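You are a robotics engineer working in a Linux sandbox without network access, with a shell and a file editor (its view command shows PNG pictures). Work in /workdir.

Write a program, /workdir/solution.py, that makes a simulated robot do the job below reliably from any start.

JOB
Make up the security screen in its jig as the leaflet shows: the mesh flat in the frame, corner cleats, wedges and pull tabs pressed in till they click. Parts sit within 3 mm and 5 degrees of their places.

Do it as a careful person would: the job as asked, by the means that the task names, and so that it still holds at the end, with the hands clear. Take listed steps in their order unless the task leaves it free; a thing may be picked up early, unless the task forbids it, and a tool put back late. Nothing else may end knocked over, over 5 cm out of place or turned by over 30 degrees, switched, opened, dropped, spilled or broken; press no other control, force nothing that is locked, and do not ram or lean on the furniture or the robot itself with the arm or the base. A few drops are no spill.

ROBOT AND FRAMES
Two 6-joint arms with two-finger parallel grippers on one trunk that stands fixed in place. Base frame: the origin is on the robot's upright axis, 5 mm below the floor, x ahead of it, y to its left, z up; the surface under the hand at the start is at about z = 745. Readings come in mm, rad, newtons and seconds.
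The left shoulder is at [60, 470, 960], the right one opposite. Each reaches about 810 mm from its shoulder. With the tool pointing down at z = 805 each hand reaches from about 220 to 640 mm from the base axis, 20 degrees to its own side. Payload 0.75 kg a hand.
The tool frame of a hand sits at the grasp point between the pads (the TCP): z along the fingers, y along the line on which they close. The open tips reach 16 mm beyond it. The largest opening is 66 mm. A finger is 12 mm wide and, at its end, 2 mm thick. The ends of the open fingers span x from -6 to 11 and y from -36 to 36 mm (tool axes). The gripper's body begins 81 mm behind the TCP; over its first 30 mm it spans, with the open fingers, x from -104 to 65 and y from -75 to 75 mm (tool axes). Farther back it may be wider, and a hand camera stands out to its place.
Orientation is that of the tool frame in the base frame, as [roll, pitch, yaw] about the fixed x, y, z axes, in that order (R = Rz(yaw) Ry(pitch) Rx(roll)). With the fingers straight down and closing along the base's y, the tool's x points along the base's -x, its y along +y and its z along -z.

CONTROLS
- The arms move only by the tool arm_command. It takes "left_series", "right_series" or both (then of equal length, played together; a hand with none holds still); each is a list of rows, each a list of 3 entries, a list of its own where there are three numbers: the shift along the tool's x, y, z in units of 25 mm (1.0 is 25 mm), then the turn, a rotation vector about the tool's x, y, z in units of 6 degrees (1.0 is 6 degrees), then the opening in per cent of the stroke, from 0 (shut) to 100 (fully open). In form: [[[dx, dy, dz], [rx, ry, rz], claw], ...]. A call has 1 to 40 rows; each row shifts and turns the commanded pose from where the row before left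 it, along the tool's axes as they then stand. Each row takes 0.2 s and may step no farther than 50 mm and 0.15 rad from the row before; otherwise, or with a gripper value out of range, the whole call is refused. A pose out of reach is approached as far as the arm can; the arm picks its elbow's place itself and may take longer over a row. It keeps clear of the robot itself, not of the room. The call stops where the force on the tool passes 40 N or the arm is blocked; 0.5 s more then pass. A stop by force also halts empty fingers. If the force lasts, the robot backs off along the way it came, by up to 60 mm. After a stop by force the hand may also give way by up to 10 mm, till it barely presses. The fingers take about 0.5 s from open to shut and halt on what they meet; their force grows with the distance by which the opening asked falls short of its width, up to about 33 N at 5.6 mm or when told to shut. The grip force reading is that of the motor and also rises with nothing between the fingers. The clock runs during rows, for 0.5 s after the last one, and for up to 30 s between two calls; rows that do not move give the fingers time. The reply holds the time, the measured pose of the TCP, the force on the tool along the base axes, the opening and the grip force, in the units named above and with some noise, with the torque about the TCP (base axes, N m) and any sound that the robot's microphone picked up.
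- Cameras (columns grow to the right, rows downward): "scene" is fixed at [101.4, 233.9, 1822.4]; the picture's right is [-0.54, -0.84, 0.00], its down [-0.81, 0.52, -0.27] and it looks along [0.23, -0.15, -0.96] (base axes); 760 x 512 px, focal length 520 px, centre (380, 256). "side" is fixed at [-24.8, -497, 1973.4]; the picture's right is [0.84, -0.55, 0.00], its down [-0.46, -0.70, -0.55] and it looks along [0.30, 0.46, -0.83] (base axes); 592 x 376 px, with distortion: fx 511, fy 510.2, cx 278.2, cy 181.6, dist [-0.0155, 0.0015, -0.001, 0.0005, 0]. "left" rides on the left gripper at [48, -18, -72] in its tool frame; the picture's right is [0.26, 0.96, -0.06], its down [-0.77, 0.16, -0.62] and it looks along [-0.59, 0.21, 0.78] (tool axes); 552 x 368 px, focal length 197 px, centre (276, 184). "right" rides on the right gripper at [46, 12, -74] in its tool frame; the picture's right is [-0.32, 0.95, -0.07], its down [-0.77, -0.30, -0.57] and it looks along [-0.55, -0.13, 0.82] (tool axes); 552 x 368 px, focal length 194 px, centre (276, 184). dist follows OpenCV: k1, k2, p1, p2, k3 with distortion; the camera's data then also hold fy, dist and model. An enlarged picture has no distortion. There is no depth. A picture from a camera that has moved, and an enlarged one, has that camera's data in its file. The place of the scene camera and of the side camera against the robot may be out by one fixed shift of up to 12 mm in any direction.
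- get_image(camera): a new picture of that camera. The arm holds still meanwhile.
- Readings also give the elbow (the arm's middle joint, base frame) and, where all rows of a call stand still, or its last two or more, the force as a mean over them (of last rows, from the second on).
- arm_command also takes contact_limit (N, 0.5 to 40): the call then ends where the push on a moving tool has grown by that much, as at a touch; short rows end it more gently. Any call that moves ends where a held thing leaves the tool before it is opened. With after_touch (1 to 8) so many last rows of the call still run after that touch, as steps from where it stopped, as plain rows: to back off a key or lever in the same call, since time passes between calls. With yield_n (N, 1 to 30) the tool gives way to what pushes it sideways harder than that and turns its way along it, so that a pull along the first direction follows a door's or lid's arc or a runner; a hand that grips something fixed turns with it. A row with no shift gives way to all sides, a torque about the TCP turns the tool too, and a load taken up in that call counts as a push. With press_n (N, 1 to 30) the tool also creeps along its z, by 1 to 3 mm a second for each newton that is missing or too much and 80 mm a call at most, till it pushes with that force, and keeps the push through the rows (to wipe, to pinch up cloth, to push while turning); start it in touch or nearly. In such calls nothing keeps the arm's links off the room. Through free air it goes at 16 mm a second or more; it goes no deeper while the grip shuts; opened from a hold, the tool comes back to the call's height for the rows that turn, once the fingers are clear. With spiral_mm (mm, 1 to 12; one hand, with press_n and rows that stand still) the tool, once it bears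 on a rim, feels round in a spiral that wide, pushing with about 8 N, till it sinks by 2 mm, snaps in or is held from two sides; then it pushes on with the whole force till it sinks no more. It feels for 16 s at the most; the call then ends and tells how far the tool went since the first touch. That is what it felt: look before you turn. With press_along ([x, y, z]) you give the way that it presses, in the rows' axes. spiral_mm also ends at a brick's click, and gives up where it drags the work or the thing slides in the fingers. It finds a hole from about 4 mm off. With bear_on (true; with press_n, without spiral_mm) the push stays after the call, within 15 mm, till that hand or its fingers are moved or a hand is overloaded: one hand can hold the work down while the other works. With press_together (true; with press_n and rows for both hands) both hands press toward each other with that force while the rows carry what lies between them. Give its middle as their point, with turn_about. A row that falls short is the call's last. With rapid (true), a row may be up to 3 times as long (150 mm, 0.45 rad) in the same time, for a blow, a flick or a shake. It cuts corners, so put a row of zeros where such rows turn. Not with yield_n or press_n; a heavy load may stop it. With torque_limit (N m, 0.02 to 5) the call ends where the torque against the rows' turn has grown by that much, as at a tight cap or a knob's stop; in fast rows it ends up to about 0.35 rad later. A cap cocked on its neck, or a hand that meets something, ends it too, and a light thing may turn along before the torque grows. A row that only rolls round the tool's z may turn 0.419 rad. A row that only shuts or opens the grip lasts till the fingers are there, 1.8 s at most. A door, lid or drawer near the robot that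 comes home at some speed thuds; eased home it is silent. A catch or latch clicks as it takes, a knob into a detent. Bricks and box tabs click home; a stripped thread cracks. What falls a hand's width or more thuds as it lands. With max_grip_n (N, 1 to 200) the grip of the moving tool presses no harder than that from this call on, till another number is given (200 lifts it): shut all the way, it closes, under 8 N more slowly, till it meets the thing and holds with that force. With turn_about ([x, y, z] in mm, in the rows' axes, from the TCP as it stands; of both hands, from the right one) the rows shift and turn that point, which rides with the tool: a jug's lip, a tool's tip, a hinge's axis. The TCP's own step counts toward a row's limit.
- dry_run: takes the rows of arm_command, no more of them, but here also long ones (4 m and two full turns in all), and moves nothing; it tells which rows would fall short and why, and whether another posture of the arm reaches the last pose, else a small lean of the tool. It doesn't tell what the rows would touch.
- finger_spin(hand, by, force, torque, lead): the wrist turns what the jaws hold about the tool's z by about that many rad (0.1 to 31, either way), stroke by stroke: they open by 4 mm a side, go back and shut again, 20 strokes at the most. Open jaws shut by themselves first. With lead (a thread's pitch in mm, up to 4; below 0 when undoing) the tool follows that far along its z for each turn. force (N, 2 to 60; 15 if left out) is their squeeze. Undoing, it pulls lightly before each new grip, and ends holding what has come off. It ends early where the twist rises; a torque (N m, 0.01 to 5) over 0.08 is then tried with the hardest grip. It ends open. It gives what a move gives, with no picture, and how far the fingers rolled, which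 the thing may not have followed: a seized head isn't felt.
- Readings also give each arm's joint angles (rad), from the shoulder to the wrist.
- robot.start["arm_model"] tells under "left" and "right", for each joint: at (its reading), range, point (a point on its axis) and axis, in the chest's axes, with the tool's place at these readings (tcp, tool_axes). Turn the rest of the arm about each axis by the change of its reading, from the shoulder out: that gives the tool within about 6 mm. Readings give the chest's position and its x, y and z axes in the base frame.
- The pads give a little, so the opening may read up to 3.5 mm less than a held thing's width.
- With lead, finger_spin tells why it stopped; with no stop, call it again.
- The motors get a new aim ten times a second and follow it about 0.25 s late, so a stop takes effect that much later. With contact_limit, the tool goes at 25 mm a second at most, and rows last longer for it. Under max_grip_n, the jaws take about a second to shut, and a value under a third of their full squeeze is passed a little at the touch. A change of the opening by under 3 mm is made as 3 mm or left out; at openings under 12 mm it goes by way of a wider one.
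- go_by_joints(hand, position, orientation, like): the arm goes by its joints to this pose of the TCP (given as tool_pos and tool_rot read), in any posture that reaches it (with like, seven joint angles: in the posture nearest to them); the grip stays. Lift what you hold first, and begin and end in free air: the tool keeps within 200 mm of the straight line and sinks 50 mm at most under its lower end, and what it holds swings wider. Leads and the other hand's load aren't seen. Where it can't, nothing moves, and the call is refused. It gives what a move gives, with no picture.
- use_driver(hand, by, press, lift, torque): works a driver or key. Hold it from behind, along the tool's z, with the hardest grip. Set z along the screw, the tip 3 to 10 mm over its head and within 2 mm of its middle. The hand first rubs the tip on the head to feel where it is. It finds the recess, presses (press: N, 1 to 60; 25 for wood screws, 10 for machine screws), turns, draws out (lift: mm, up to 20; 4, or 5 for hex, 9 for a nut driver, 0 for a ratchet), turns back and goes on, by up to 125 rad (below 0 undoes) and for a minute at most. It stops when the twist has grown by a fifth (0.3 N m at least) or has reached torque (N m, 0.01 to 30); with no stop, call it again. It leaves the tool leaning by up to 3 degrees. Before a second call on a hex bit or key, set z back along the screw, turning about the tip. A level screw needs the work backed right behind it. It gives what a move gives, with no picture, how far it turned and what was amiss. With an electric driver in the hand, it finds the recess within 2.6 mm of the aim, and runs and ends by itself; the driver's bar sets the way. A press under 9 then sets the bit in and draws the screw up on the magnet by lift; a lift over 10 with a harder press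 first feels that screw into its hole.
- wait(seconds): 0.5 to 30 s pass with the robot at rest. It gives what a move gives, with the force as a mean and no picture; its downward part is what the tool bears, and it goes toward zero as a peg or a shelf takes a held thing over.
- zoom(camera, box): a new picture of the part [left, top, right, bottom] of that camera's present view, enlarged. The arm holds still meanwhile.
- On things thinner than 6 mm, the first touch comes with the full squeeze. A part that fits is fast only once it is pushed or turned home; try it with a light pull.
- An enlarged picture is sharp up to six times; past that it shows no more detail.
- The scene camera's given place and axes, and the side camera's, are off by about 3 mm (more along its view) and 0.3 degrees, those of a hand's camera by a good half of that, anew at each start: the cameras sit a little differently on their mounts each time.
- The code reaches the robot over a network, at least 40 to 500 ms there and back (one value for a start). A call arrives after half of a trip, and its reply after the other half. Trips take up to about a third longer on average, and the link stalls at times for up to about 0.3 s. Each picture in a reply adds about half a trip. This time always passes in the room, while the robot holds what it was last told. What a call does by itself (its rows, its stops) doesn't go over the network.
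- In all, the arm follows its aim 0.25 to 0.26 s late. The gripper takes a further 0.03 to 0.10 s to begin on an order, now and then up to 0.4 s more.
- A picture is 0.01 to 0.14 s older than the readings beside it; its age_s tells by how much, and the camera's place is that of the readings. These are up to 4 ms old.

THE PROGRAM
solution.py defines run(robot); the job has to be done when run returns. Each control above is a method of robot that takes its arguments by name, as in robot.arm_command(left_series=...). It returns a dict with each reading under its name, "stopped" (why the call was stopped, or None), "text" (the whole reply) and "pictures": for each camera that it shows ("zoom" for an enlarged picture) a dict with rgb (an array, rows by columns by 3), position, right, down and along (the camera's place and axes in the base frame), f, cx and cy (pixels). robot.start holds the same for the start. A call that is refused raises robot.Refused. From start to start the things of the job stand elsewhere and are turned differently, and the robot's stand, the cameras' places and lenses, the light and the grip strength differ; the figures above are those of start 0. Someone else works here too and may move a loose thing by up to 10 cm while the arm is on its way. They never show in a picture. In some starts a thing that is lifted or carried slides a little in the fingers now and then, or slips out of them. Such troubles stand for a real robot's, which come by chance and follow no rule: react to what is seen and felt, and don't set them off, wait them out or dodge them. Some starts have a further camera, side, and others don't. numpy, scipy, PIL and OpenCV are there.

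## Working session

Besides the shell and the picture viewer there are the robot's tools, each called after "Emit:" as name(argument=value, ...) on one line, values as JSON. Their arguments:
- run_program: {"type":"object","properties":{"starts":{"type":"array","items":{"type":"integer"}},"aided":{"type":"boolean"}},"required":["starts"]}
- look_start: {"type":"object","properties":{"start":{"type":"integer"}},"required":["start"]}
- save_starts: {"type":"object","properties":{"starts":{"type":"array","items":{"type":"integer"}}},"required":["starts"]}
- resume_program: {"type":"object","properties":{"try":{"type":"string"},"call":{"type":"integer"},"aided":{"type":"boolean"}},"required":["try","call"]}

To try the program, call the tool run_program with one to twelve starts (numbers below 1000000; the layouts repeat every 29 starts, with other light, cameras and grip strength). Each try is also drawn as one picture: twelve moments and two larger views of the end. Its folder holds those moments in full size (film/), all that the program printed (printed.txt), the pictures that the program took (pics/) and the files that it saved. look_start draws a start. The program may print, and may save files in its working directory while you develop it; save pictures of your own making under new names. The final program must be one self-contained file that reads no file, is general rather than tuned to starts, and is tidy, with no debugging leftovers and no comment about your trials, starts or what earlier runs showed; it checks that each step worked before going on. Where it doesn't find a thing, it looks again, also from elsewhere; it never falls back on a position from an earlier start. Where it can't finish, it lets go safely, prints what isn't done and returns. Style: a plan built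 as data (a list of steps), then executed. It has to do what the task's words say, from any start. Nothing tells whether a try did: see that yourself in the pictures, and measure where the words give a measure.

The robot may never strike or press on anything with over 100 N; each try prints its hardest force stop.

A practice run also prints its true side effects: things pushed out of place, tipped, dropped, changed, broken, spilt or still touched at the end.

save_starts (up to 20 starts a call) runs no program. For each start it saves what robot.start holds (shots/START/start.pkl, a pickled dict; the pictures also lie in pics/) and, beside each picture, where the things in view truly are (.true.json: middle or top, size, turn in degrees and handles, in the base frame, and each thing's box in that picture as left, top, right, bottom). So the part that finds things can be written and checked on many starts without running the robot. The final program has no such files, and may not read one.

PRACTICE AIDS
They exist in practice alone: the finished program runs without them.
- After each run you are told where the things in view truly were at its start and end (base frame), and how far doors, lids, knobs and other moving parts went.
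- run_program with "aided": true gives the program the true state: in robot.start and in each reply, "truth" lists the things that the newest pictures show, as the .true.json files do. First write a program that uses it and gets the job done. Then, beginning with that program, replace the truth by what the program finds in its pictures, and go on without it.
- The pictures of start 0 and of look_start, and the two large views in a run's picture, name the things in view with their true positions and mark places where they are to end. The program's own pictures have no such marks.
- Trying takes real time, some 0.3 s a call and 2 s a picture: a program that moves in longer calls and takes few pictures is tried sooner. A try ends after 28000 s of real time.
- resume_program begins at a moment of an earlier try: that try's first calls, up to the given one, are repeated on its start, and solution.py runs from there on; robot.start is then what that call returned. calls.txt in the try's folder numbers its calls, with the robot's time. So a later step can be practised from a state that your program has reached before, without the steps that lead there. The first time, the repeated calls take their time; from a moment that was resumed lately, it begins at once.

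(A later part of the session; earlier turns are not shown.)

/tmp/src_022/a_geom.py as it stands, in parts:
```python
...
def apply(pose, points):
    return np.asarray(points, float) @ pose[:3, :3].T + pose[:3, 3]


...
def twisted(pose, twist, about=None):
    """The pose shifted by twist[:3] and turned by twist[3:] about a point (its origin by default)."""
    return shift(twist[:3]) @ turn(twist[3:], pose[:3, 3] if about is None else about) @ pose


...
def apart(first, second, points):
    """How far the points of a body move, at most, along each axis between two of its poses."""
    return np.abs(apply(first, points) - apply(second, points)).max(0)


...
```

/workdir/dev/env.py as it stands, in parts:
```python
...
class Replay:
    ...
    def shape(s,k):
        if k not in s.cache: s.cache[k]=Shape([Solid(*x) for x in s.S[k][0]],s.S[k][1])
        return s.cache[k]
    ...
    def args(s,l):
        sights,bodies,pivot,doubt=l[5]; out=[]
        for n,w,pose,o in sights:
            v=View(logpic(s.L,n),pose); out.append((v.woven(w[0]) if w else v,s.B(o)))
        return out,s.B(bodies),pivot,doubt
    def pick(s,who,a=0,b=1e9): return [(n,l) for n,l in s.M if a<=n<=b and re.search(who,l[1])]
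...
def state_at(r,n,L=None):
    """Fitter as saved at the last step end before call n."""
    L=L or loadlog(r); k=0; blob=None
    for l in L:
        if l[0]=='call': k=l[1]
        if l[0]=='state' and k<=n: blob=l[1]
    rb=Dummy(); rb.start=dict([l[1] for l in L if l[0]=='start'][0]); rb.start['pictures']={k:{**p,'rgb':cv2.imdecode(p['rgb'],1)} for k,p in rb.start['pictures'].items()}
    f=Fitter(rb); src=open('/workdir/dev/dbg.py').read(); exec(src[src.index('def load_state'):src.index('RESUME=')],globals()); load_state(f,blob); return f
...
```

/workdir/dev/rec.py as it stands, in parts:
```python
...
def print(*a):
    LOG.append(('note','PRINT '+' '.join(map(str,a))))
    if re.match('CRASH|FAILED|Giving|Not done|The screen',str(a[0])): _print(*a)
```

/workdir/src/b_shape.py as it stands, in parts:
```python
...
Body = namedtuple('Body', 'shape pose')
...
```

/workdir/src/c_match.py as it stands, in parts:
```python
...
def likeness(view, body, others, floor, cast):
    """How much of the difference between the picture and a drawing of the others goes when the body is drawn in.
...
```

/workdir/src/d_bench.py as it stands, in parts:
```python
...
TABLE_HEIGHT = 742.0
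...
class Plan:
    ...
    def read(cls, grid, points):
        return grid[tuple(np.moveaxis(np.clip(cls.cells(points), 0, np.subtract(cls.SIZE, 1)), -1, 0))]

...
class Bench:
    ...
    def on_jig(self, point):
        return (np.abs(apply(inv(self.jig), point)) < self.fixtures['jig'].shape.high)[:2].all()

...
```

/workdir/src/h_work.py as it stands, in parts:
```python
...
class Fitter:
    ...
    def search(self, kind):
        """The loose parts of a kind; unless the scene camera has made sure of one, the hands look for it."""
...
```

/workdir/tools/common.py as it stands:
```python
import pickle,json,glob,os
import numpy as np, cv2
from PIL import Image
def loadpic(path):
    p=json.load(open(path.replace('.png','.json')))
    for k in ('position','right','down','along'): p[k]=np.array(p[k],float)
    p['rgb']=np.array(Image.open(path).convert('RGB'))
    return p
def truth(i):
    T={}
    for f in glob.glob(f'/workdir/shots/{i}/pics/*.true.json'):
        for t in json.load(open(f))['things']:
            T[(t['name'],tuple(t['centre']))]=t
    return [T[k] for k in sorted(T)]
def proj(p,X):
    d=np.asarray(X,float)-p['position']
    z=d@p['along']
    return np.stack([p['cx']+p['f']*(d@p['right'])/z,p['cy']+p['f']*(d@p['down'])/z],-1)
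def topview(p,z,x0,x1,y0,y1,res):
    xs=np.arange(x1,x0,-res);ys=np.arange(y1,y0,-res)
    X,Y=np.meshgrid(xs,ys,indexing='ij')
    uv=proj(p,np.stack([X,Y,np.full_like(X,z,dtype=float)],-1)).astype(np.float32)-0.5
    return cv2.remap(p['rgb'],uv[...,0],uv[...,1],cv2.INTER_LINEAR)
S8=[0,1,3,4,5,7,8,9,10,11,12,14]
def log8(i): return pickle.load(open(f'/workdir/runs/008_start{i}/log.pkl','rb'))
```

```bash
cd /workdir && cat > tools/presses.py <<'E'
import pickle,sys,glob,re,os,numpy as np
np.set_printoptions(linewidth=200,suppress=True,precision=1)
pat=sys.argv[1]
for run in sys.argv[2:]:
  for r in sorted(glob.glob('/workdir/runs/%s_start*/log.pkl'%run)):
    L=pickle.load(open(r,'rb')); title=''; pend=[]; out={}; last=None; F=[]
    for l in L:
        if l[0]=='note' and l[1].startswith('STEP'): title=l[1][5:]
        if not re.search(pat,title): continue
        if l[0]=='call' and isinstance(l[4],dict):
            n=l[1]
            if l[2]=='arm_command' and 'press' in l[5]:
                h='left' if 'left_series' in l[3] else 'right'; F.append((l[4][h+'_force'][2],np.array(l[4][h+'_tool_pos']),l[4][h+'_grip_width'],h,np.array(l[4][h+'_force'])))
            T=l[4].get('truth') if l[4].get('pictures') else None
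            if T and pend:
                out.setdefault(title,[]).append((pend,T)); pend=[]
            if T and len([t for t in T if 'bar' in t['name']])==4: bars=[t for t in T if 'bar' in t['name']]
        if l[0]=='note' and l[1].split()[0]=='press':
            t=l[1].split()
            if float(t[1])>7 or t[2]=='True': pend=[(n,t[2],max(F,key=lambda f:f[0]))]
            F=[]
    for title,rows in out.items():
        c=np.mean([t['centre'] for t in bars],0); lb=sorted([t['centre'] for t in bars if 'long' in t['name']]); sb=sorted([t['centre'] for t in bars if 'short' in t['name']],key=lambda p:p[1])
        u=np.subtract(sb[1],sb[0])*1.; v=np.subtract(lb[1],lb[0]); u=u+np.array([-v[1],v[0],0]); u[2]=0; u/=np.linalg.norm(u); v=np.array([u[1],-u[0],0])
        if 'short' in title: u,v=v,u
        s=r.split('/')[3][-3:]+' '+title[:7]+':'
        for pend,T in rows:
            n,ok,(f,pos,w,h,FF)=pend[0]; W=[t for t in T if title.split()[-1] in t['name'] and title.split()[-2] in t['name']]
            if not W: s+=' %d ?'%n; continue
            t=min(W,key=lambda t:abs((t['centre']-pos)@v)+.2*abs((t['centre']-pos)@u)); d=t['centre']-c
            s+=' %d%s(%.0f,%.0f,%.0f)t%d@%.0f%s F%.0f'%(n,'*' if ok=='True' else 'o',d@u,abs(d@v),d[2],t['tilt'],(pos-c)@u,'g' if w>3 else 't',f)
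        print(s)
E
python3 tools/presses.py wedge 024
```

```text
t58 10 near: 478*(-1,66,7)t0@69g F30 562o(4,66,11)t2@-51g F34 578o(4,66,11)t2@-9t F35 593o(4,66,11)t2@-45t F39 607o(4,66,11)t2@28t F38 641o(-7,65,12)t2@-53g F35
t58 11 righ: 727*(2,170,-12)t0@-67g F19 794o(2,96,11)t4@3g F36 815o(1,97,12)t4@-0t F37 830o(1,97,12)t4@-21t F33 844o(2,97,12)t4@20t F40 874o(1,96,9)t0@0g F28
t58 12 left: 928*(-0,96,7)t0@1g F22
t59 10 near: 921*(-0,62,7)t0@50g F14 973o(15,62,15)t4@-36g F33 988o(17,61,15)t5@-4t F39 1006o(15,62,15)t4@24t F34 1022o(16,61,15)t5@-36t F37 1060o(12,61,15)t4@43g F34 1079o(13,61,15)t4@-2t F36 1094o(14,61,15)t4@-36t F37 1111o(12,62,15)t4@24t F32 1153o(13,62,15)t4@46g F34 1171o(15,61,15)t4@-1t F34 1188o(15,61,15)t4@-37t F35 1204o(14,62,15)t4@24t F37 1236o(13,63,15)t5@44g F28
t60 9 far l: 501o(-4,68,12)t2@57g F34 565o(-8,71,16)t5@46g F35 588o(2,69,12)t2@55g F38 725o(2,69,12)t2@29g F39
t60 10 near: 750*(-0,69,9)t0@29g F29 787o(6,67,12)t2@-50g F34 809o(1,67,11)t2@-54g F38
t60 11 righ: 823*(-154,361,-3)t0@-68t F14
t60 12 left: 888*(-0,99,7)t0@1g F15
t61 10 near: 451*(-0,63,7)t0@-57g F14 496o(5,63,11)t2@-48g F37 513o(4,63,11)t2@-4t F38 527o(4,63,11)t2@-38t F34 540o(5,63,11)t2@31t F36 579o(-7,63,14)t3@44g F34
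t61 12 left: 679*(-1,92,7)t0@-8g F18
t62 9 far l: 614o(2,69,15)t6@-54g F32 633o(-1,63,11)t26@46t F36
t62 10 near: 649*(-0,64,7)t0@-40t F17
t62 11 righ: 718*(-42,180,-13)t49@-63g F29 757o(-2,94,11)t4@2g F34 788o(2,93,11)t4@-0g F34 812o(1,93,11)t1@0g F36 833o(0,93,11)t0@-1g F33
t62 12 left: 849*(0,94,7)t0@0t F19
t64 10 near: 692*(1,71,8)t0@65g F26 737o(4,71,12)t2@-55g F34
t64 11 righ: 775*(-143,317,-3)t0@-77g F27
t64 12 left: 814*(0,104,8)t0@3g F21 874o(1,104,9)t1@-23g F40
t65 9 far l: 635o(2,70,14)t3@-64g F20 650o(3,71,12)t2@-35t F33 666o(4,71,12)t2@2t F40 680o(3,71,12)t2@-76t F37
t65 10 near: 713*(-1,70,8)t0@-67g F22
t65 11 righ: 745*(-193,165,-13)t0@-71g F26
t65 12 left: 787*(0,103,8)t0@-22g F19
t66 9 far l: 610o(-0,70,11)t1@65g F34
t66 10 near: 624*(-0,69,8)t0@50t F19
t66 11 righ: 770*(-166,64,-12)t90@-72g F16
t66 12 left: 802*(-0,101,8)t0@5g F16
t68 10 near: 582*(1,65,7)t0@-54g F20
t68 11 righ: 633*(-73,178,-12)t0@-60g F24
t68 12 left: 659*(0,95,7)t0@-9g F18 691o(2,96,14)t1@-26g F39 723o(2,94,11)t4@-27g F32 738o(-0,95,8)t0@-16t F34
t70 9 far l: 477o(1,67,19)t74@-55g F39 501o(-0,69,17)t80@-57g F39 518o(-1,70,16)t90@1t F36 533o(-2,72,16)t90@37t F39 550o(2,71,16)t90@-31t F34 600o(2,67,15)t73@53g F35 616o(-0,71,16)t90@-0t F40 631o(-1,72,16)t90@38t F39 647o(1,71,16)t90@-32t F34 690o(-2,72,16)t90@54g F37 724o(2,71,16)t90@60g F34
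t70 10 near: 828*(1,69,8)t0@61g F21
t70 11 righ: 912*(-174,253,-3)t0@-69g F17
t70 12 left: 955*(0,100,8)t0@-8g F20
t71 10 near: 578*(-0,67,8)t0@-68g F23
t71 11 righ: 783*(-159,171,-11)t0@-66g F36
t71 12 left: 824*(-1,100,8)t0@6g F28 935o(14,98,17)t9@22g F38 960o(13,99,17)t9@22g F37 977o(10,99,17)t8@16g F36 999o(15,98,17)t9@22g F35 1211o(0,99,9)t0@-7g F35
```

```bash
cd /workdir && cat tools/rep.py; python3 tools/show.py 024_start61 461 500 nm | cut -c1-170; python3 tools/rep.py 'watch_load|refind' 024s61:461-497
```

```text
exec(open('/workdir/dev/env.py').read())
# usage: rep.py filter run:calls ...   (flag r: match again)
ims=[]; again='r' in sys.argv
for a in sys.argv[2:]:
    if ':' not in a: continue
    R=Replay(a.split(':')[0].replace('s','_start'))
    for c in a.split(':')[1].split(','):
        seen=set()
        for n,l in R.pick(sys.argv[1],int(c.split('-')[0]),int(c.split('-')[-1])):
            if n not in seen or 'a' in sys.argv: ims+=[R.draw(n,l,again,k) for k in range(len(l[5][0]))]
            seen.add(n)
cols=2 if len(ims) in(1,2,4) else 3 if len(ims)<=9 else 4
sheet(ims[:16],cols,min(552,1400//cols))
461    survey.examine 0.60/143 [ 0.2 -0.2 -0.  -0.  -0.7  0. ]
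461    survey.examine 0.43/91 [-7.3  7.8 -0.   0.  -0.  -0.2]
461    survey lw1.3[ 340 -279  749]
464    refind.learn 0.77/106 [-0.8  6.5  6.8  0.1 -0.7  0.1]
467    refind.learn 0.87/137 [-0.4 -0.5  1.9 -0.7 -0.8  0. ]
472    watch_load.best_guess 0.86/113 [-0.5  0.   0.1 -0.2 -0.  -0.1]
472    watch_load.best_guess 0.89/116 [-0.7 -0.8  0.2 -0.1 -0.1 -0.1]
472    watch_load TRUE d[-6  4 10] tilt 0 vs 2
472    pick w 14.2 in hand [-0.3  0.5  0.8 -0.1  0.2 -0.1]
474    look.learn 0.45/87 [-0.1 -2.  -2.7  0.1  0.1  0. ]
474    watch_load.best_guess 0.54/52 [-0.  -0.1  0.   0.  -0.1 -0.1]
474    watch_load.best_guess 0.57/65 [-0.3 -5.4 -1.9  1.4 -0.2 -0.1]
474    watch_load TRUE d[-4  0  7] tilt 2 vs 1
481    look.learn 0.55/116 [-0.2  0.  -0.3  0.  -0.1  0. ]
481    watch_load.best_guess 0.30/29 [ 0.  -0.1  0.1 -0.1  0.   0. ]
481    watch_load.best_guess 0.39/39 [-0.1 -3.2  1.1 -0.1  0.2  0.1]
481    watch_load TRUE d[-4  3  6] tilt 1 vs 0
484    look.learn 0.55/121 [-0.1 -0.  -0.2  0.  -0.  -0. ]
484    watch_load.best_guess 0.30/30 [ 0.  0.  0. -0.  0.  0.]
484    watch_load.best_guess 0.35/37 [-0.2 -3.2  0.3  0.3  0.1  0.1]
484    watch_load TRUE d[-4  3  6] tilt 1 vs 0
487    lower [ 1.   0.3  3.9  0.1 -0.2  0.1]
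489    press 6.0 False
490    look.learn 0.63/131 [ 0.4  0.7 -0.1  0.1 -0.1 -0.1]
490    watch_load.best_guess 0.28/28 [ 0.   0.1  0.2  1.3 -0.5 -0.1]
490    watch_load.best_guess 0.34/32 [-0.2 -4.3  0.2  2.  -0.2 -0. ]
490    watch_load TRUE d[-4  3  6] tilt 2 vs 2
496    press 30.0 False
497    look.learn 0.61/126 [ 0.2  0.5 -0.   0.1  0.  -0.1]
497    watch_load.best_guess 0.29/29 [ 0.1  0.2  0.3  0.3 -0.3 -0.1]
497    watch_load.best_guess 0.30/31 [ 0.   0.8  1.4 -0.2 -0.5 -0.2]
497    watch_load TRUE d[-4  3  7] tilt 2 vs 3
500    look.learn 0.60/135 [ 0.1  0.1  0.1  0.1  0.1 -0. ]
500    review.best_guess 0.12/14 [ 0.9  0.1  0.4  0.  -0.   0. ]
500    review.best_guess 0.26/29 [ 0.2 -0.2  0.3  0.   0.  -0. ]
500    review False [ 0.  0. -0.  0.  0.  0.] TRUE d[-3  6 11] tilt 2 vs 0
500    seat right cost 0.8 at [-52.9   0.    9.4] z [10.  0.] off [ 0.  0. -0.  0.  0.  0.] click False
```

View /tmp/a.png

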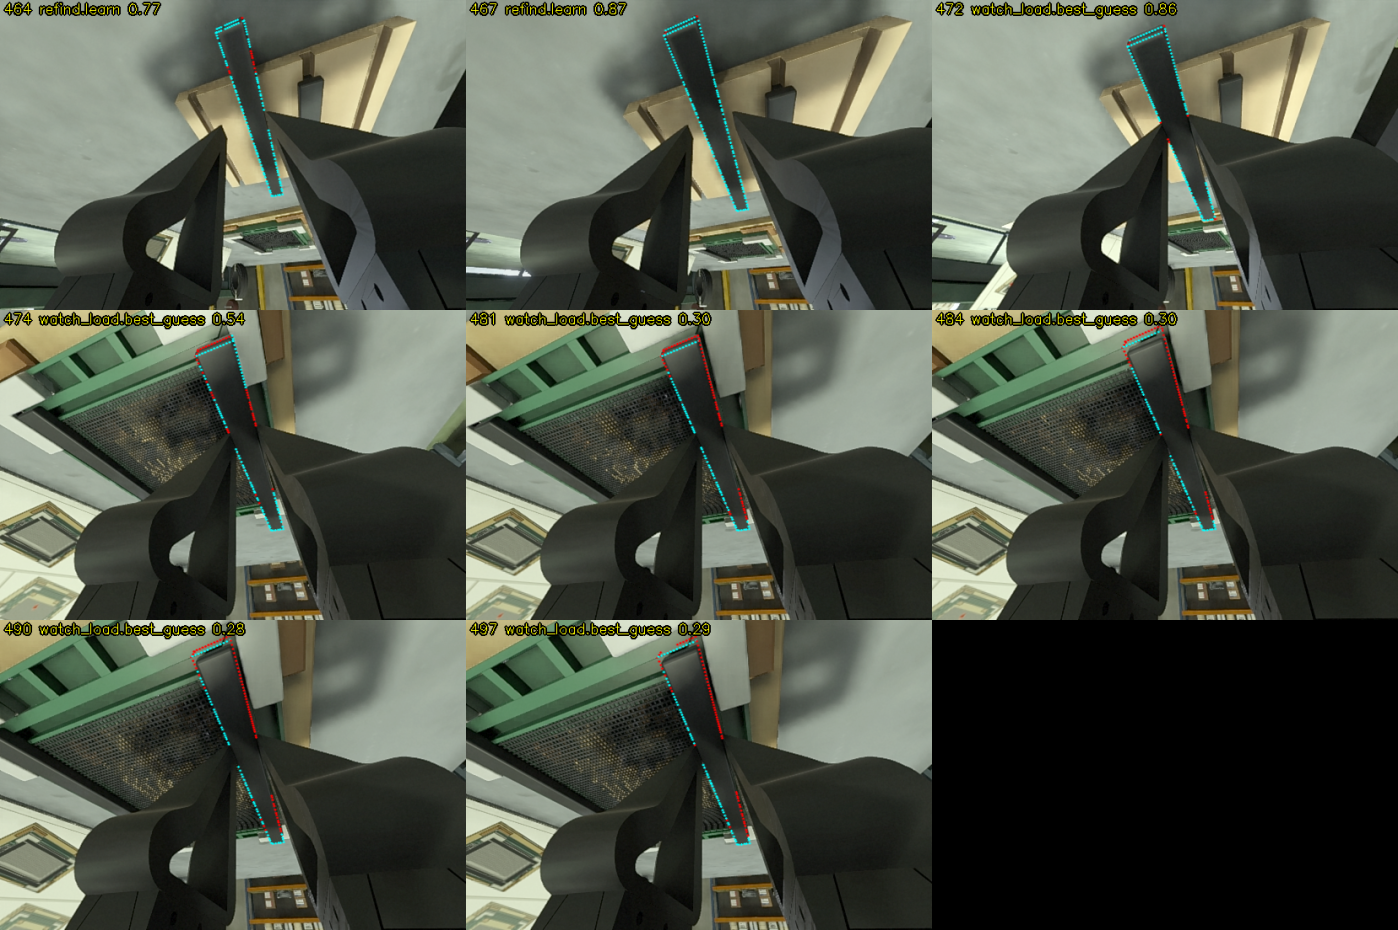

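```bash
cd /workdir && sed '/^def match_weave/,/^def doubt_of/d' src/c_match.py
```

```text
# ---------------------------------------------------------------- matching models to pictures

Edges = namedtuple('Edges', 'points normals contrast weight blur')
Match = namedtuple('Match', 'motion information score share count')


class View:
    """A picture with the pose of its camera (x right, y down, z along the view)."""

    def __init__(self, picture, pose=None):
        self.rgb = np.asarray(picture['rgb'], np.float32)
        self.focal = picture['f']
        self.centre = np.array([picture['cx'], picture['cy']]) - 0.5
        self.size = np.array(self.rgb.shape[1::-1])
        self.told = shift(np.array(picture['position'], float))
        u, _, v = np.linalg.svd(np.array([picture[axis] for axis in ('right', 'down', 'along')], float).T)
        self.told[:3, :3] = u @ v
        self.pose = self.told if pose is None else pose
        self.smooth = cv2.GaussianBlur(self.rgb, (0, 0), 0.6)
        self.glaring = False  # In glare, a dark part may look lighter than what it lies on.

    def project(self, points):
        """Pixels and depths of the points."""
        local = (np.asarray(points, float) - self.pose[:3, 3]) @ self.pose[:3, :3]
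        return self.centre + self.focal * local[..., :2] / np.maximum(local[..., 2:], 1e-3), local[..., 2]

    def rays(self, pixels):
        """Directions through the pixels, each of unit depth."""
        flat = (np.asarray(pixels, float) - self.centre) / self.focal
        return flat @ self.pose[:3, :2].T + self.pose[:3, 2]

    def shows(self, pixels, margin=4):
        return ((pixels > margin) & (pixels < self.size - 1 - margin)).all(-1)

    def woven(self, point):
        """A copy in which wire mesh near the point shows as a plain dark sheet, and its shadow doesn't."""
        patch = np.ones([int(0.575 * WIRE_PITCH * self.focal / max(self.project(point)[1], 40)) * 2 + 3] * 2)
        tone = np.log(self.smooth.mean(2) + 20)
        weave = (cv2.morphologyEx(tone, cv2.MORPH_CLOSE, patch) - cv2.morphologyEx(tone, cv2.MORPH_OPEN, patch)) ** 2
        mesh = weave / (weave + (0.04 + 2 * np.sqrt(np.percentile(weave, 25))) ** 2)
        view = copy.copy(self)
        view.smooth = np.float32(np.dstack([130 - 80 * mesh] * 3))
        return view


def sample(image, pixels):
    pixels = pixels.astype(np.float32)
    return cv2.remap(image, pixels[..., 0], pixels[..., 1], cv2.INTER_LINEAR, borderMode=cv2.BORDER_REPLICATE)


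def first_hits(view, pixels, bodies, floor):
    """Depth, point, normal and colour of what the models show at the pixels; the table is the backdrop."""
    eye, rays = view.pose[:3, 3], view.rays(pixels)
    depth = (floor - eye[2]) / np.minimum(rays[:, 2], -1e-3)
    normals, colours = np.tile(Z, (len(rays), 1)), np.tile(np.array(GREY, float), (len(rays), 1))
    nearest = np.full(len(rays), np.inf)
    for shape, pose in bodies:
        hit, length, normal, colour = shape.cast(apply(inv(pose), eye), rays @ pose[:3, :3])
        nearer = length < nearest[hit]
        hit = hit[nearer]
        nearest[hit], normals[hit], colours[hit] = length[nearer], normal[nearer] @ pose[:3, :3].T, colour[nearer]
    return nearest, eye + rays * np.where(np.isfinite(nearest), nearest, depth)[:, None], normals, colours


def heights_under(points, bodies, floor):
    """The height of the topmost of the bodies at the place of each point."""
    eye = np.r_[np.mean(points, 0)[:2], 1e5]
    heights = np.full(len(points), float(floor))
    rays = np.c_[points[:, :2], heights] - eye
    for shape, pose in bodies:
        hit, length = shape.cast(apply(inv(pose), eye), rays @ pose[:3, :3])[:2]
        heights[hit] = np.maximum(heights[hit], eye[2] + length * rays[hit, 2])
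    return heights


def drawings(view, pixels, bodies, floor):
    """The log colours of the models, lit from above.  Dark parts mirror that light more or less where they are level."""
    _, spots, normals, colours = first_hits(view, pixels, bodies, floor)
    light = np.maximum(normals[:, 2], 0) * (heights_under(spots, bodies, floor) < spots[:, 2] + 1)
    dark, rounded = colours.max(1) < 100, (colours == DARK).all(1)
    shiny = dark & (light > 0.97)
    for shape, pose in bodies:
        shiny[rounded] &= np.abs(shape.distance(apply(inv(pose), spots[rounded] - 1.5 * Z)) + 0.5) > 0.51
    colours *= (0.4 + np.where(dark, 0.3, 0.6) * light ** 2)[:, None]
    return np.log([colours + sheen * shiny[:, None] + 20 for sheen in (5, 30, 60, 90, 130, 180)])


def likeness(view, body, others, floor, cast):
    """How much of the difference between the picture and a drawing of the others goes when the body is drawn in.

    cast is the log colour in which the camera sees the grey table.
    """
    def features(tones):
        tones = (tones - tones.mean((1, 2), keepdims=True)) @ (np.eye(3) - 0.17)
        return tones.reshape(len(tones), -1)

    def misfit(bodies):
        drawn = features(drawings(view, pixels, bodies, floor))
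        return np.min([cdist(gain * drawn, seen, 'sqeuclidean') / (seen ** 2).sum(1) for gain in (0.55, 0.75, 1.0)])

    corners, depth = view.project(apply(body.pose, body.shape.corners))
    millimetre = view.focal / max(depth.mean(), 40)
    rim = np.clip(corners[:, None] + 5 * millimetre * np.array(QUARTERS), -1e4, 1e4)
    area = cv2.fillConvexPoly(np.zeros(view.rgb.shape[:2], np.uint8), cv2.convexHull(np.int32(rim).reshape(-1, 2)), 1)
    pixels = np.random.default_rng(0).permutation(np.argwhere(area)[:, ::-1])[:2000]
    if len(pixels) < 100:
        return 0.0
    shifts = 0.4 * millimetre * (np.argwhere(np.ones((13, 13))) - 6)
    seen = features(sample(np.log(view.smooth + 20), pixels + shifts[:, None]) - cast)
    return 1 - misfit([body, *others]) / misfit(others)


def visible_edges(view, bodies, others, most=700):
    """Points on those edges of the bodies that should show in the view, with the contrast to expect."""
    eye, found = view.pose[:3, 3], []
    for shape, pose in bodies:
        points, tangents = apply(pose, shape.points), shape.tangents @ pose[:3, :3].T
        pixels, depth = view.project(points)
        run = view.project(points + Shape.SPACING * tangents)[0] - pixels
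        rank = shape.rank / np.maximum(np.linalg.norm(run, axis=1), 1e-6)
        use = view.shows(pixels) & (depth > 20) & (rank < 0.3)
        found.append((points[use], tangents[use], pixels[use], depth[use], unit(run[use]), rank[use],
                      shape.first[use] @ pose[:3, :3].T, shape.second[use] @ pose[:3, :3].T, shape.rounding[use]))
    found = [np.concatenate(column) for column in zip(*found)]
    facing = np.array([((eye - found[0]) * normals).sum(1) > 0 for normals in found[6:8]])
    use = np.flatnonzero(facing.any(0))
    use = use[np.argsort(found[5][use])[:3 * most]]
    points, tangents, pixels, depth, run, _, first, second, rounding = (column[use] for column in found)
    outline = ~facing.all(0)[use]
    across = run[:, ::-1] * (-1, 1)

    beside = np.vstack([pixels - 1.1 * across, pixels + 1.1 * across])
    hits = first_hits(view, beside, [*bodies, *others], points[:, 2].min(initial=eye[2]) - 1)
    depths, spots, normals, colours = (np.array(np.split(column, 2)) for column in hits)
    own = np.abs(((points - spots) * normals).sum(2)) < 0.1
    tones = np.log(colours * (0.65 + 0.35 * normals[..., 2:]) + 20)
    step = np.log((colours[1] + 20) / (colours[0] + 20))
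    lighter = step.mean(1, keepdims=True)
    by_hue = (np.abs(lighter) < 0.2) & (np.ptp(step, axis=1, keepdims=True) > 0.35)
    contrast = np.where(by_hue, 1.5 * (step - lighter), tones[1] - tones[0])
    strength = np.linalg.norm(contrast, axis=1)
    seen = (own | (depths > depth)).all(0) & ((strength > 0.02) | ~own.all(0) | (normals[0] != normals[1]).any(1))

    skin = unit(np.cross(points - eye, tangents))
    skin = np.where(outline[:, None], skin * np.sign((skin * (first + second)).sum(1))[:, None], unit(first + second))
    points = points + rounding[:, None] * (skin - first - second)
    blur = np.hypot(1, np.where(outline, 0.1, 0.6) * rounding * view.focal / depth)
    sure = (strength > 0.45) & (colours[0] != colours[1]).any(1)
    use = np.flatnonzero(seen)[:most]
    return Edges(points[use], across[use], (unit(contrast) * sure[:, None])[use] * (not view.glaring),
                 np.where(sure, 1.0, np.clip(strength, 0.25, 0.6))[use], blur[use])


def edge_rates(view, edges, pivot):
    """How far each edge point moves across its edge, in pixels, for each component of a twist."""
    pixels, depth = view.project(edges.points)
    slope = np.c_[edges.normals * view.focal, -(edges.normals * (pixels - view.centre)).sum(1)] / depth[:, None]
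    slope = slope @ view.pose[:3, :3].T
    return np.c_[slope, np.cross(edges.points - pivot, slope)]


def edge_evidence(steps, contrast, half):
    """How much the steps of log colour look like the expected edges, from 0 to 1."""
    size = np.where(contrast.any(-1), np.maximum((steps * contrast).sum(-1), 0) / 2, np.linalg.norm(steps, axis=-1))
    return size ** 2 / (size ** 2 + half ** 2)


def edge_peaks(view, edges, reach, count):
    """The likeliest picture edges across each model edge: their offsets in pixels and their evidence."""
    offsets = np.arange(-reach - 2, reach + 2.01, 0.5)
    lines = view.project(edges.points)[0][:, None] + offsets[:, None] * edges.normals[:, None]
    along = edges.normals[:, None, ::-1] * (-1, 1)
    profile = sum(sample(view.smooth, lines + k * along) for k in (-2.4, -1.2, 0, 1.2, 2.4)) / 5
    slope = np.linalg.norm(profile[:, 4:-2] - profile[:, 2:-4], axis=2)
    before, here, after = slope[:, :-2], slope[:, 1:-1], slope[:, 2:]
    tones = np.log(profile + 20)
    evidence = edge_evidence(tones[:, 7:-1] - tones[:, 1:-7], edges.contrast[:, None], 0.12)
    evidence *= (here >= before) & (here > after)
    places = offsets[4:-4] + np.clip(0.25 * (before - after) / np.minimum(before - 2 * here + after, -1e-6), -1, 1)
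    best = np.argsort(-evidence, axis=1)[:, :count]
    return np.take_along_axis(places, best, 1), np.take_along_axis(evidence, best, 1)


def draws(covariance, count):
    """Twists spread by the covariance; the first is zero."""
    values, axes = np.linalg.eigh(covariance)
    noise = np.random.default_rng(count).standard_normal((count, 6))
    noise[0] = 0
    return noise * np.sqrt(np.maximum(values, 0)) @ axes.T


def distinct(twists, scores, rates, spacing, count):
    """The best twists that move the edges differently from each other."""
    metric, kept = rates.T @ rates / len(rates), []
    twists = twists[np.argsort(-scores)]
    while len(twists) and len(kept) < count:
        kept.append(twists[0])
        gaps = twists - twists[0]
        twists = twists[((gaps @ metric) * gaps).sum(1) > spacing ** 2]
    return kept


def rough_twists(view, edges, pivot, doubt, count):
    """Searches widely, on a blurred picture, for twists that lay the model's edges near edges."""
    rates = edge_rates(view, edges, pivot)
    edges = Edges(*(column[:220] for column in edges))
    tones = np.log(view.smooth + 20)
    stiffness = np.linalg.inv(doubt)

    def scores(twists, blur):
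        image = cv2.GaussianBlur(tones, (0, 0), blur)
        turns = Rotation.from_rotvec(twists[:, 3:]).as_matrix()
        pixels = view.project((edges.points - pivot) @ turns.transpose(0, 2, 1) + (pivot + twists[:, None, :3]))[0]
        steps = sample(image, pixels + 1.5 * blur * edges.normals) - sample(image, pixels - 1.5 * blur * edges.normals)
        fit = edge_evidence(steps, edges.contrast.astype(np.float32), 0.25) @ edges.weight / edges.weight.sum()
        return fit - 0.004 * ((twists @ stiffness) * twists).sum(1)

    twists = 1.2 * draws(doubt, 2500)
    for blur, keep in ((4.0, 24), (2.5, 16)):
        best = distinct(twists, scores(twists, blur), rates, 1.5 * blur, keep)
        local = np.linalg.inv(stiffness + rates.T @ rates / len(rates) / (0.6 * blur) ** 2)
        twists = (np.array(best)[:, None] + draws(local, 60)).reshape(-1, 6)
    return distinct(twists, scores(twists, 2.0), rates, 6.0, count)


def settle(rates, peaks, edges, stiffness, pull, twists, windows):
    """Moves each twist to where the model's edges lie on peaks; gives the best, its fit and information."""
    places, evidence = (column.astype(np.float32) for column in peaks)
    products = (rates[:, :, None] * rates[:, None]).reshape(-1, 36)
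    for window in windows:
        width = (window * edges.blur).astype(np.float32)
        moved = (twists @ rates.T).astype(np.float32)
        bond = evidence / (1 + ((places - moved[..., None]) / width[:, None]) ** 2) ** 2
        choice = bond.argmax(2)
        aims = places[np.arange(len(places)), choice]
        bond = np.take_along_axis(bond, choice[..., None], 2)[..., 0] * edges.weight
        weights = bond / width ** 2
        information = (weights @ products).reshape(-1, 6, 6)
        twists = np.linalg.solve(information + stiffness, ((weights * aims) @ rates + stiffness @ pull)[..., None])[..., 0]
    best = np.argmax(bond.sum(1) - 0.7 * (((twists - pull) @ stiffness) * (twists - pull)).sum(1))
    return twists[best], bond[best].sum(), information[best]


def match(sights, bodies, pivot, doubt):
    """The rigid motion of the bodies that fits the pictures best.

    sights are pairs of a view and the other bodies in it; doubt is the covariance of a twist about the pivot.
    """
    stiffness = np.linalg.inv(doubt)
    nothing = Match(np.eye(4), np.zeros((6, 6)), -np.inf, 0.0, 0.0)

    def refined(motion, reach, starts, windows):
        moved = [Body(shape, motion @ pose) for shape, pose in bodies]
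        about = apply(motion, pivot)
        traced = [(view, visible_edges(view, moved, others)) for view, others in sights]
        traced = [(view, edges) for view, edges in traced if len(edges.points) > 5]
        if not traced:
            return nothing
        rates = np.vstack([edge_rates(view, edges, about) for view, edges in traced])
        peaks = [np.vstack(column) for column in zip(*(edge_peaks(*pair, reach, 2 + reach // 4) for pair in traced))]
        edges = Edges(*(np.concatenate(column) for column in zip(*(edges for _, edges in traced))))
        local = np.linalg.inv(stiffness + rates.T @ rates / len(rates) / (reach / 5) ** 2)
        pull = -twist_between(np.eye(4), motion, pivot)
        twist, fit, information = settle(rates, peaks, edges, stiffness, pull, draws(local, starts), windows)
        total = edges.weight.sum()
        score = fit - 0.3 * total - 0.7 * (twist - pull) @ stiffness @ (twist - pull)
        return Match(twisted(motion, twist, about), information, score, fit / total, fit)

    view, others = sights[0]
    edges = visible_edges(view, bodies, others)
    if len(edges.points) <= 5:
        return nothing
    rates = edge_rates(view, edges, pivot)
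    spread = np.sqrt(((rates @ doubt) * rates).sum(1).mean())
    twists = rough_twists(view, edges, pivot, doubt, 3) if spread > 4 else [np.zeros(6)]
    trials = [refined(twisted(np.eye(4), twist, pivot), 12, 40, (4, 3, 2.5, 2, 1.5, 1.5)) for twist in twists]
    trials = [refined(trial.motion, 6, 8, (2.5, 2, 1.5, 1.5)) for trial in sorted(trials, key=lambda t: -t.score)[:2]]
    return refined(max(trials, key=lambda trial: trial.score).motion, 4, 1, (1.5, 1.3, 1.3, 1.3))


def best_guess(sights, shape, pivot, guesses):
    """Matches each guess of (pose, doubt, head start); gives the pose that fits best and the share of its edges."""
    trials = [(match(sights, [Body(shape, pose)], pivot, doubt), pose, start) for pose, doubt, start in guesses]
    found, pose, _ = max(trials, key=lambda trial: trial[0].score + trial[2])
    return found.motion @ pose, found.share


    """The covariance of a twist from its deviations, in mm and degrees, along the given axes."""
    frame = np.kron(np.eye(2), axes[:3, :3])
    return frame @ np.diag(np.r_[np.ones(3) * shifts, np.ones(3) * turns * DEG] ** 2) @ frame.T
```

```bash
cd /workdir && cat > dev/t_slide.py <<'E'
exec(open('/workdir/dev/env.py').read())
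rows=[]
for r in sorted(glob.glob('/workdir/runs/%s_start*/log.pkl'%sys.argv[1])):
    r=r.split('/')[3]; R=Replay(r); L=R.L
    try: b=state_at(r,9999,L).bench
    except Exception: continue
    TR={l[1]:l[4].get('truth') for l in L if l[0]=='call' and isinstance(l[4],dict) and l[2] in('get_image','zoom')}
    bars=[[t for t in T if 'bar' in t['name']] for T in TR.values() if T]; bars=[B for B in bars if len(B)==4][-1]
    off=np.mean([t['centre'] for t in bars],0)-apply(b.jig,(0,0,7*b.scale))
    titles={}; n=0
    for l in L:
        if l[0]=='call': n=l[1]; titles[n]=ti
        if l[0]=='note' and l[1].startswith('STEP'): ti=l[1].split()[-1]
    M=R.pick('watch_load')
    for (n,a),(_,c) in zip(M[::2],M[1::2]):
        S,B,piv,_=a[5]; sh=R.shape(B[0][0]); P=[twisted(np.eye(4),l[4],piv)@B[0][1] for l in(a,c)]
        if apart(P[0],P[1],sh.corners).max()<1.5 or c[6]-a[6]<3 or not b.on_jig(piv): continue
        T=[t for t in TR[n] or [] if titles[n] in t['name'] and 'board' not in t['name']]
        if not T: continue
        t=min(T,key=lambda t:np.linalg.norm(t['centre']-off-apply(P[0],sh.middle)))
        (v,o),=R.args(a)[0]; lk=[likeness(v,Body(sh,p),o,TABLE_HEIGHT,0) for p in P]
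        e=[(t['centre']-off-apply(p,sh.middle))@p[:3,:3] for p in P]
        print(r[-2:],n,titles[n],'ds %.0f sh %.2f %.2f like %.2f %.2f'%(c[6]-a[6],a[2],c[2],*lk),e[0].round().astype(int),e[1].round().astype(int))
E
python3 dev/t_slide.py 024 > /tmp/slide.txt; wc -l /tmp/slide.txt; awk '$5>=7' /tmp/slide.txt | grep -v "^70 [4-7]" | head -90
```

```text
300 /tmp/slide.txt
58 252 cleat ds 7 sh 0.70 0.74 like 0.58 0.49 [-1  0  1] [-1 -2 -2]
58 273 cleat ds 9 sh 0.73 0.78 like 0.60 0.57 [-1  0  0] [-1  0  1]
58 548 wedge ds 7 sh 0.36 0.44 like 0.10 -0.01 [-1  1  1] [3 1 3]
58 620 wedge ds 25 sh 0.34 0.50 like 0.08 0.06 [5 0 3] [5 0 2]
58 636 wedge ds 23 sh 0.20 0.35 like -0.00 -0.06 [4 0 0] [ 3  0 -7]
58 655 wedge ds 12 sh 0.52 0.57 like 0.06 0.11 [ 3 -1 -4] [1 0 0]
58 689 wedge ds 9 sh 0.32 0.37 like 0.08 0.10 [0 0 1] [ 0  0 -8]
58 692 wedge ds 27 sh 0.34 0.52 like -0.03 0.02 [-1  0 -8] [ 0  0 -1]
58 711 wedge ds 20 sh 0.28 0.42 like -0.01 -0.01 [ 1 -1 -2] [ 3 -1 -9]
58 714 wedge ds 43 sh 0.26 0.55 like 0.00 0.09 [ 3  0 -9] [1 0 1]
58 724 wedge ds 12 sh 0.32 0.39 like 0.10 0.09 [-1  0  2] [-1  0 -5]
58 759 wedge ds 7 sh 0.45 0.54 like 0.00 0.00 [-1  1 -1] [0 1 1]
58 868 wedge ds 18 sh 0.22 0.43 like 0.03 0.03 [0 0 3] [ 0  0 -4]
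58 886 wedge ds 14 sh 0.45 0.58 like -0.00 0.06 [-1  2 -3] [-1  1  1]
58 891 wedge ds 18 sh 0.29 0.50 like 0.02 0.01 [-1  1  1] [-3  1 -3]
58 905 wedge ds 26 sh 0.29 0.57 like -0.03 -0.05 [-2  1 -4] [0 1 0]
58 924 wedge ds 11 sh 0.25 0.42 like 0.03 -0.00 [-2  1  1] [-4  1 -9]
58 993 wedge ds 13 sh 0.24 0.45 like 0.12 0.06 [ 0 -1  0] [ -1   0 -10]
58 1041 tab ds 9 sh 0.21 0.37 like 0.06 0.05 [1 0 1] [ 0  1 -1]
58 1094 tab ds 15 sh 0.46 0.67 like 0.36 0.40 [0 1 0] [0 2 0]
59 82 bar ds 12 sh 0.66 0.70 like 0.46 0.47 [-1 -1  1] [0 0 0]
59 193 bar ds 14 sh 0.58 0.60 like 0.28 0.31 [ 0 -1  0] [ 0 -1  0]
59 322 bar ds 17 sh 0.64 0.66 like 0.28 0.29 [ 1 -1  0] [ 0 -1  0]
59 881 wedge ds 12 sh 0.38 0.49 like 0.20 0.14 [0 0 1] [5 0 0]
59 887 wedge ds 12 sh 0.37 0.48 like 0.18 0.12 [4 0 0] [8 0 0]
59 893 wedge ds 13 sh 0.38 0.48 like 0.18 0.09 [8 0 1] [10  0  1]
59 895 wedge ds 11 sh 0.40 0.49 like 0.15 0.09 [9 1 0] [11  1  0]
59 897 wedge ds 7 sh 0.35 0.43 like 0.10 0.06 [12  1  0] [14  1 -8]
59 903 wedge ds 8 sh 0.39 0.47 like 0.10 -0.02 [12  2  3] [14  1 -2]
59 906 wedge ds 27 sh 0.22 0.55 like -0.31 0.14 [15  2 -1] [1 2 1]
59 940 wedge ds 11 sh 0.33 0.45 like -0.02 -0.13 [ 1  0 -1] [-2  0  1]
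59 947 wedge ds 10 sh 0.33 0.43 like -0.06 -0.15 [-2  0  1] [-5  0  1]
59 950 wedge ds 10 sh 0.31 0.41 like -0.07 -0.13 [-6  0  1] [-10   0  -1]
59 953 wedge ds 12 sh 0.25 0.38 like -0.11 -0.21 [-10   0  -1] [-12   0  -3]
59 959 wedge ds 12 sh 0.24 0.36 like -0.14 -0.13 [-12   0   0] [-14   0  -1]
59 1038 wedge ds 7 sh 0.32 0.42 like 0.10 0.10 [-15   0   5] [-15   0   3]
59 1061 wedge ds 7 sh 0.30 0.37 like 0.16 0.18 [-15   0   1] [-17   0   2]
59 1219 wedge ds 8 sh 0.29 0.40 like 0.05 0.06 [-15  -1   5] [-13  -1   4]
59 1225 wedge ds 7 sh 0.25 0.35 like 0.07 0.08 [-12  -1   7] [-13  -1   5]
60 477 wedge ds 18 sh 0.38 0.52 like 0.24 0.25 [ 1 -2 -1] [-2 -1  0]
60 479 wedge ds 13 sh 0.40 0.51 like 0.27 0.22 [-2 -1  0] [-4 -1  1]
60 482 wedge ds 8 sh 0.39 0.47 like 0.22 0.26 [-4 -1  1] [ 0 -1  1]
60 486 wedge ds 8 sh 0.46 0.52 like 0.29 0.24 [ 0 -1  1] [-3 -1  2]
60 495 wedge ds 16 sh 0.35 0.48 like 0.21 -0.06 [-3 -3  3] [-8 -2 -1]
60 512 wedge ds 21 sh 0.29 0.45 like 0.13 0.01 [-8 -2 -1] [ -8  -1 -10]
60 518 wedge ds 15 sh 0.31 0.40 like 0.04 -0.03 [-9 -1  0] [ -8  -1 -14]
60 523 wedge ds 17 sh 0.35 0.46 like -0.00 0.04 [-11  -1  -3] [-11  -1  -1]
60 526 wedge ds 32 sh 0.27 0.47 like -0.15 0.03 [-11  -1  -1] [-10  -1   1]
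60 535 wedge ds 24 sh 0.42 0.51 like 0.05 -0.02 [-10   0   5] [-10  -1  -1]
60 538 wedge ds 13 sh 0.32 0.40 like -0.31 -0.01 [-10  -2  -1] [-7 -2  1]
60 553 wedge ds 13 sh 0.42 0.49 like -0.03 -0.01 [-8 -2  2] [-6 -2  2]
60 559 wedge ds 10 sh 0.38 0.43 like 0.04 0.03 [-6 -1  3] [-8 -1  3]
60 569 wedge ds 9 sh 0.41 0.49 like -0.18 0.10 [-9 -1  4] [ 0 -1  4]
60 605 wedge ds 9 sh 0.43 0.50 like 0.25 0.19 [ 0 -2 -2] [-4 -2  0]
60 609 wedge ds 9 sh 0.40 0.47 like 0.22 0.12 [-4 -2 -1] [-8 -2 -1]
60 615 wedge ds 12 sh 0.39 0.47 like 0.08 0.08 [-9 -2  0] [-12  -2  -1]
60 621 wedge ds 7 sh 0.40 0.43 like 0.04 0.05 [-12  -2   0] [-11  -2   0]
60 627 wedge ds 8 sh 0.38 0.44 like 0.05 0.06 [-12  -2   3] [-10  -3  -6]
60 630 wedge ds 21 sh 0.28 0.49 like -0.02 0.18 [-11  -3  -5] [ 0 -3 -3]
60 634 wedge ds 7 sh 0.51 0.53 like 0.13 0.13 [ 0 -3 -2] [ 0 -3 -3]
60 640 wedge ds 15 sh 0.41 0.49 like 0.17 0.16 [ 0 -3 -3] [-2 -3 -5]
60 646 wedge ds 16 sh 0.35 0.44 like 0.13 0.12 [-2 -3 -2] [-4 -3 -5]
60 651 wedge ds 28 sh 0.30 0.47 like 0.09 0.07 [-5 -3 -3] [-5 -4 -6]
60 653 wedge ds 10 sh 0.42 0.46 like 0.14 0.07 [-4 -3 -3] [-4 -3 -5]
60 658 wedge ds 20 sh 0.33 0.45 like 0.02 0.08 [-5 -4 -2] [-4 -4 -7]
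60 660 wedge ds 33 sh 0.28 0.49 like -0.06 -0.01 [-6 -3 -2] [-4 -4 -6]
60 662 wedge ds 31 sh 0.33 0.52 like -0.04 0.05 [-5 -3 -2] [-4 -3 -5]
60 726 wedge ds 9 sh 0.35 0.42 like 0.11 0.12 [-2  1  0] [0 1 3]
60 772 wedge ds 11 sh 0.32 0.42 like 0.07 -0.11 [1 0 0] [-5  0 -1]
60 781 wedge ds 8 sh 0.20 0.28 like 0.18 0.22 [-5 -1  1] [ 0 -1  0]
60 795 wedge ds 8 sh 0.33 0.40 like 0.12 -0.00 [0 0 0] [-3  0 -1]
60 803 wedge ds 13 sh 0.21 0.35 like 0.27 0.10 [-3 -1  2] [-4  0 -1]
60 849 wedge ds 10 sh 0.21 0.36 like 0.10 0.04 [0 2 1] [-3  2  3]
60 855 wedge ds 15 sh 0.23 0.43 like 0.09 0.10 [-4  2  3] [3 1 0]
60 861 wedge ds 19 sh 0.22 0.44 like 0.09 0.17 [4 2 0] [10  2  3]
60 875 wedge ds 13 sh 0.50 0.66 like 0.11 0.26 [10  1  4] [0 1 2]
60 885 wedge ds 11 sh 0.32 0.44 like 0.15 0.10 [0 2 1] [1 2 0]
60 935 wedge ds 13 sh 0.28 0.42 like 0.12 0.10 [-1  1  1] [-5  1 -2]
61 474 wedge ds 7 sh 0.54 0.57 like -0.17 -0.19 [ 0  0 -1] [5 0 0]
61 481 wedge ds 9 sh 0.30 0.39 like -0.07 -0.08 [-1  0 -1] [ 3  0 -2]
61 490 wedge ds 7 sh 0.28 0.34 like 0.01 0.00 [ 3  0 -1] [ 7  0 -2]
61 551 wedge ds 11 sh 0.44 0.55 like 0.11 0.03 [ 4 -1  1] [ 1 -1  0]
61 553 wedge ds 7 sh 0.44 0.51 like 0.12 0.03 [ 1 -1 -1] [-2 -1 -1]
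61 560 wedge ds 18 sh 0.29 0.47 like 0.17 0.15 [-2  0  0] [-5  0  2]
61 567 wedge ds 12 sh 0.30 0.43 like 0.14 0.13 [-4  0  2] [-6  0  2]
61 779 tab ds 7 sh 0.64 0.76 like 0.51 0.50 [ 1 -1  0] [1 0 0]
62 615 wedge ds 7 sh 0.30 0.36 like 0.31 0.29 [-3  1  4] [-3  0  2]
62 742 wedge ds 8 sh 0.22 0.34 like 0.07 0.07 [0 0 0] [2 0 1]
62 751 wedge ds 12 sh 0.24 0.47 like 0.08 0.15 [2 0 3] [-2  0  1]
62 761 wedge ds 14 sh 0.28 0.45 like 0.05 0.06 [-1  1  2] [ 3  1 -3]
```

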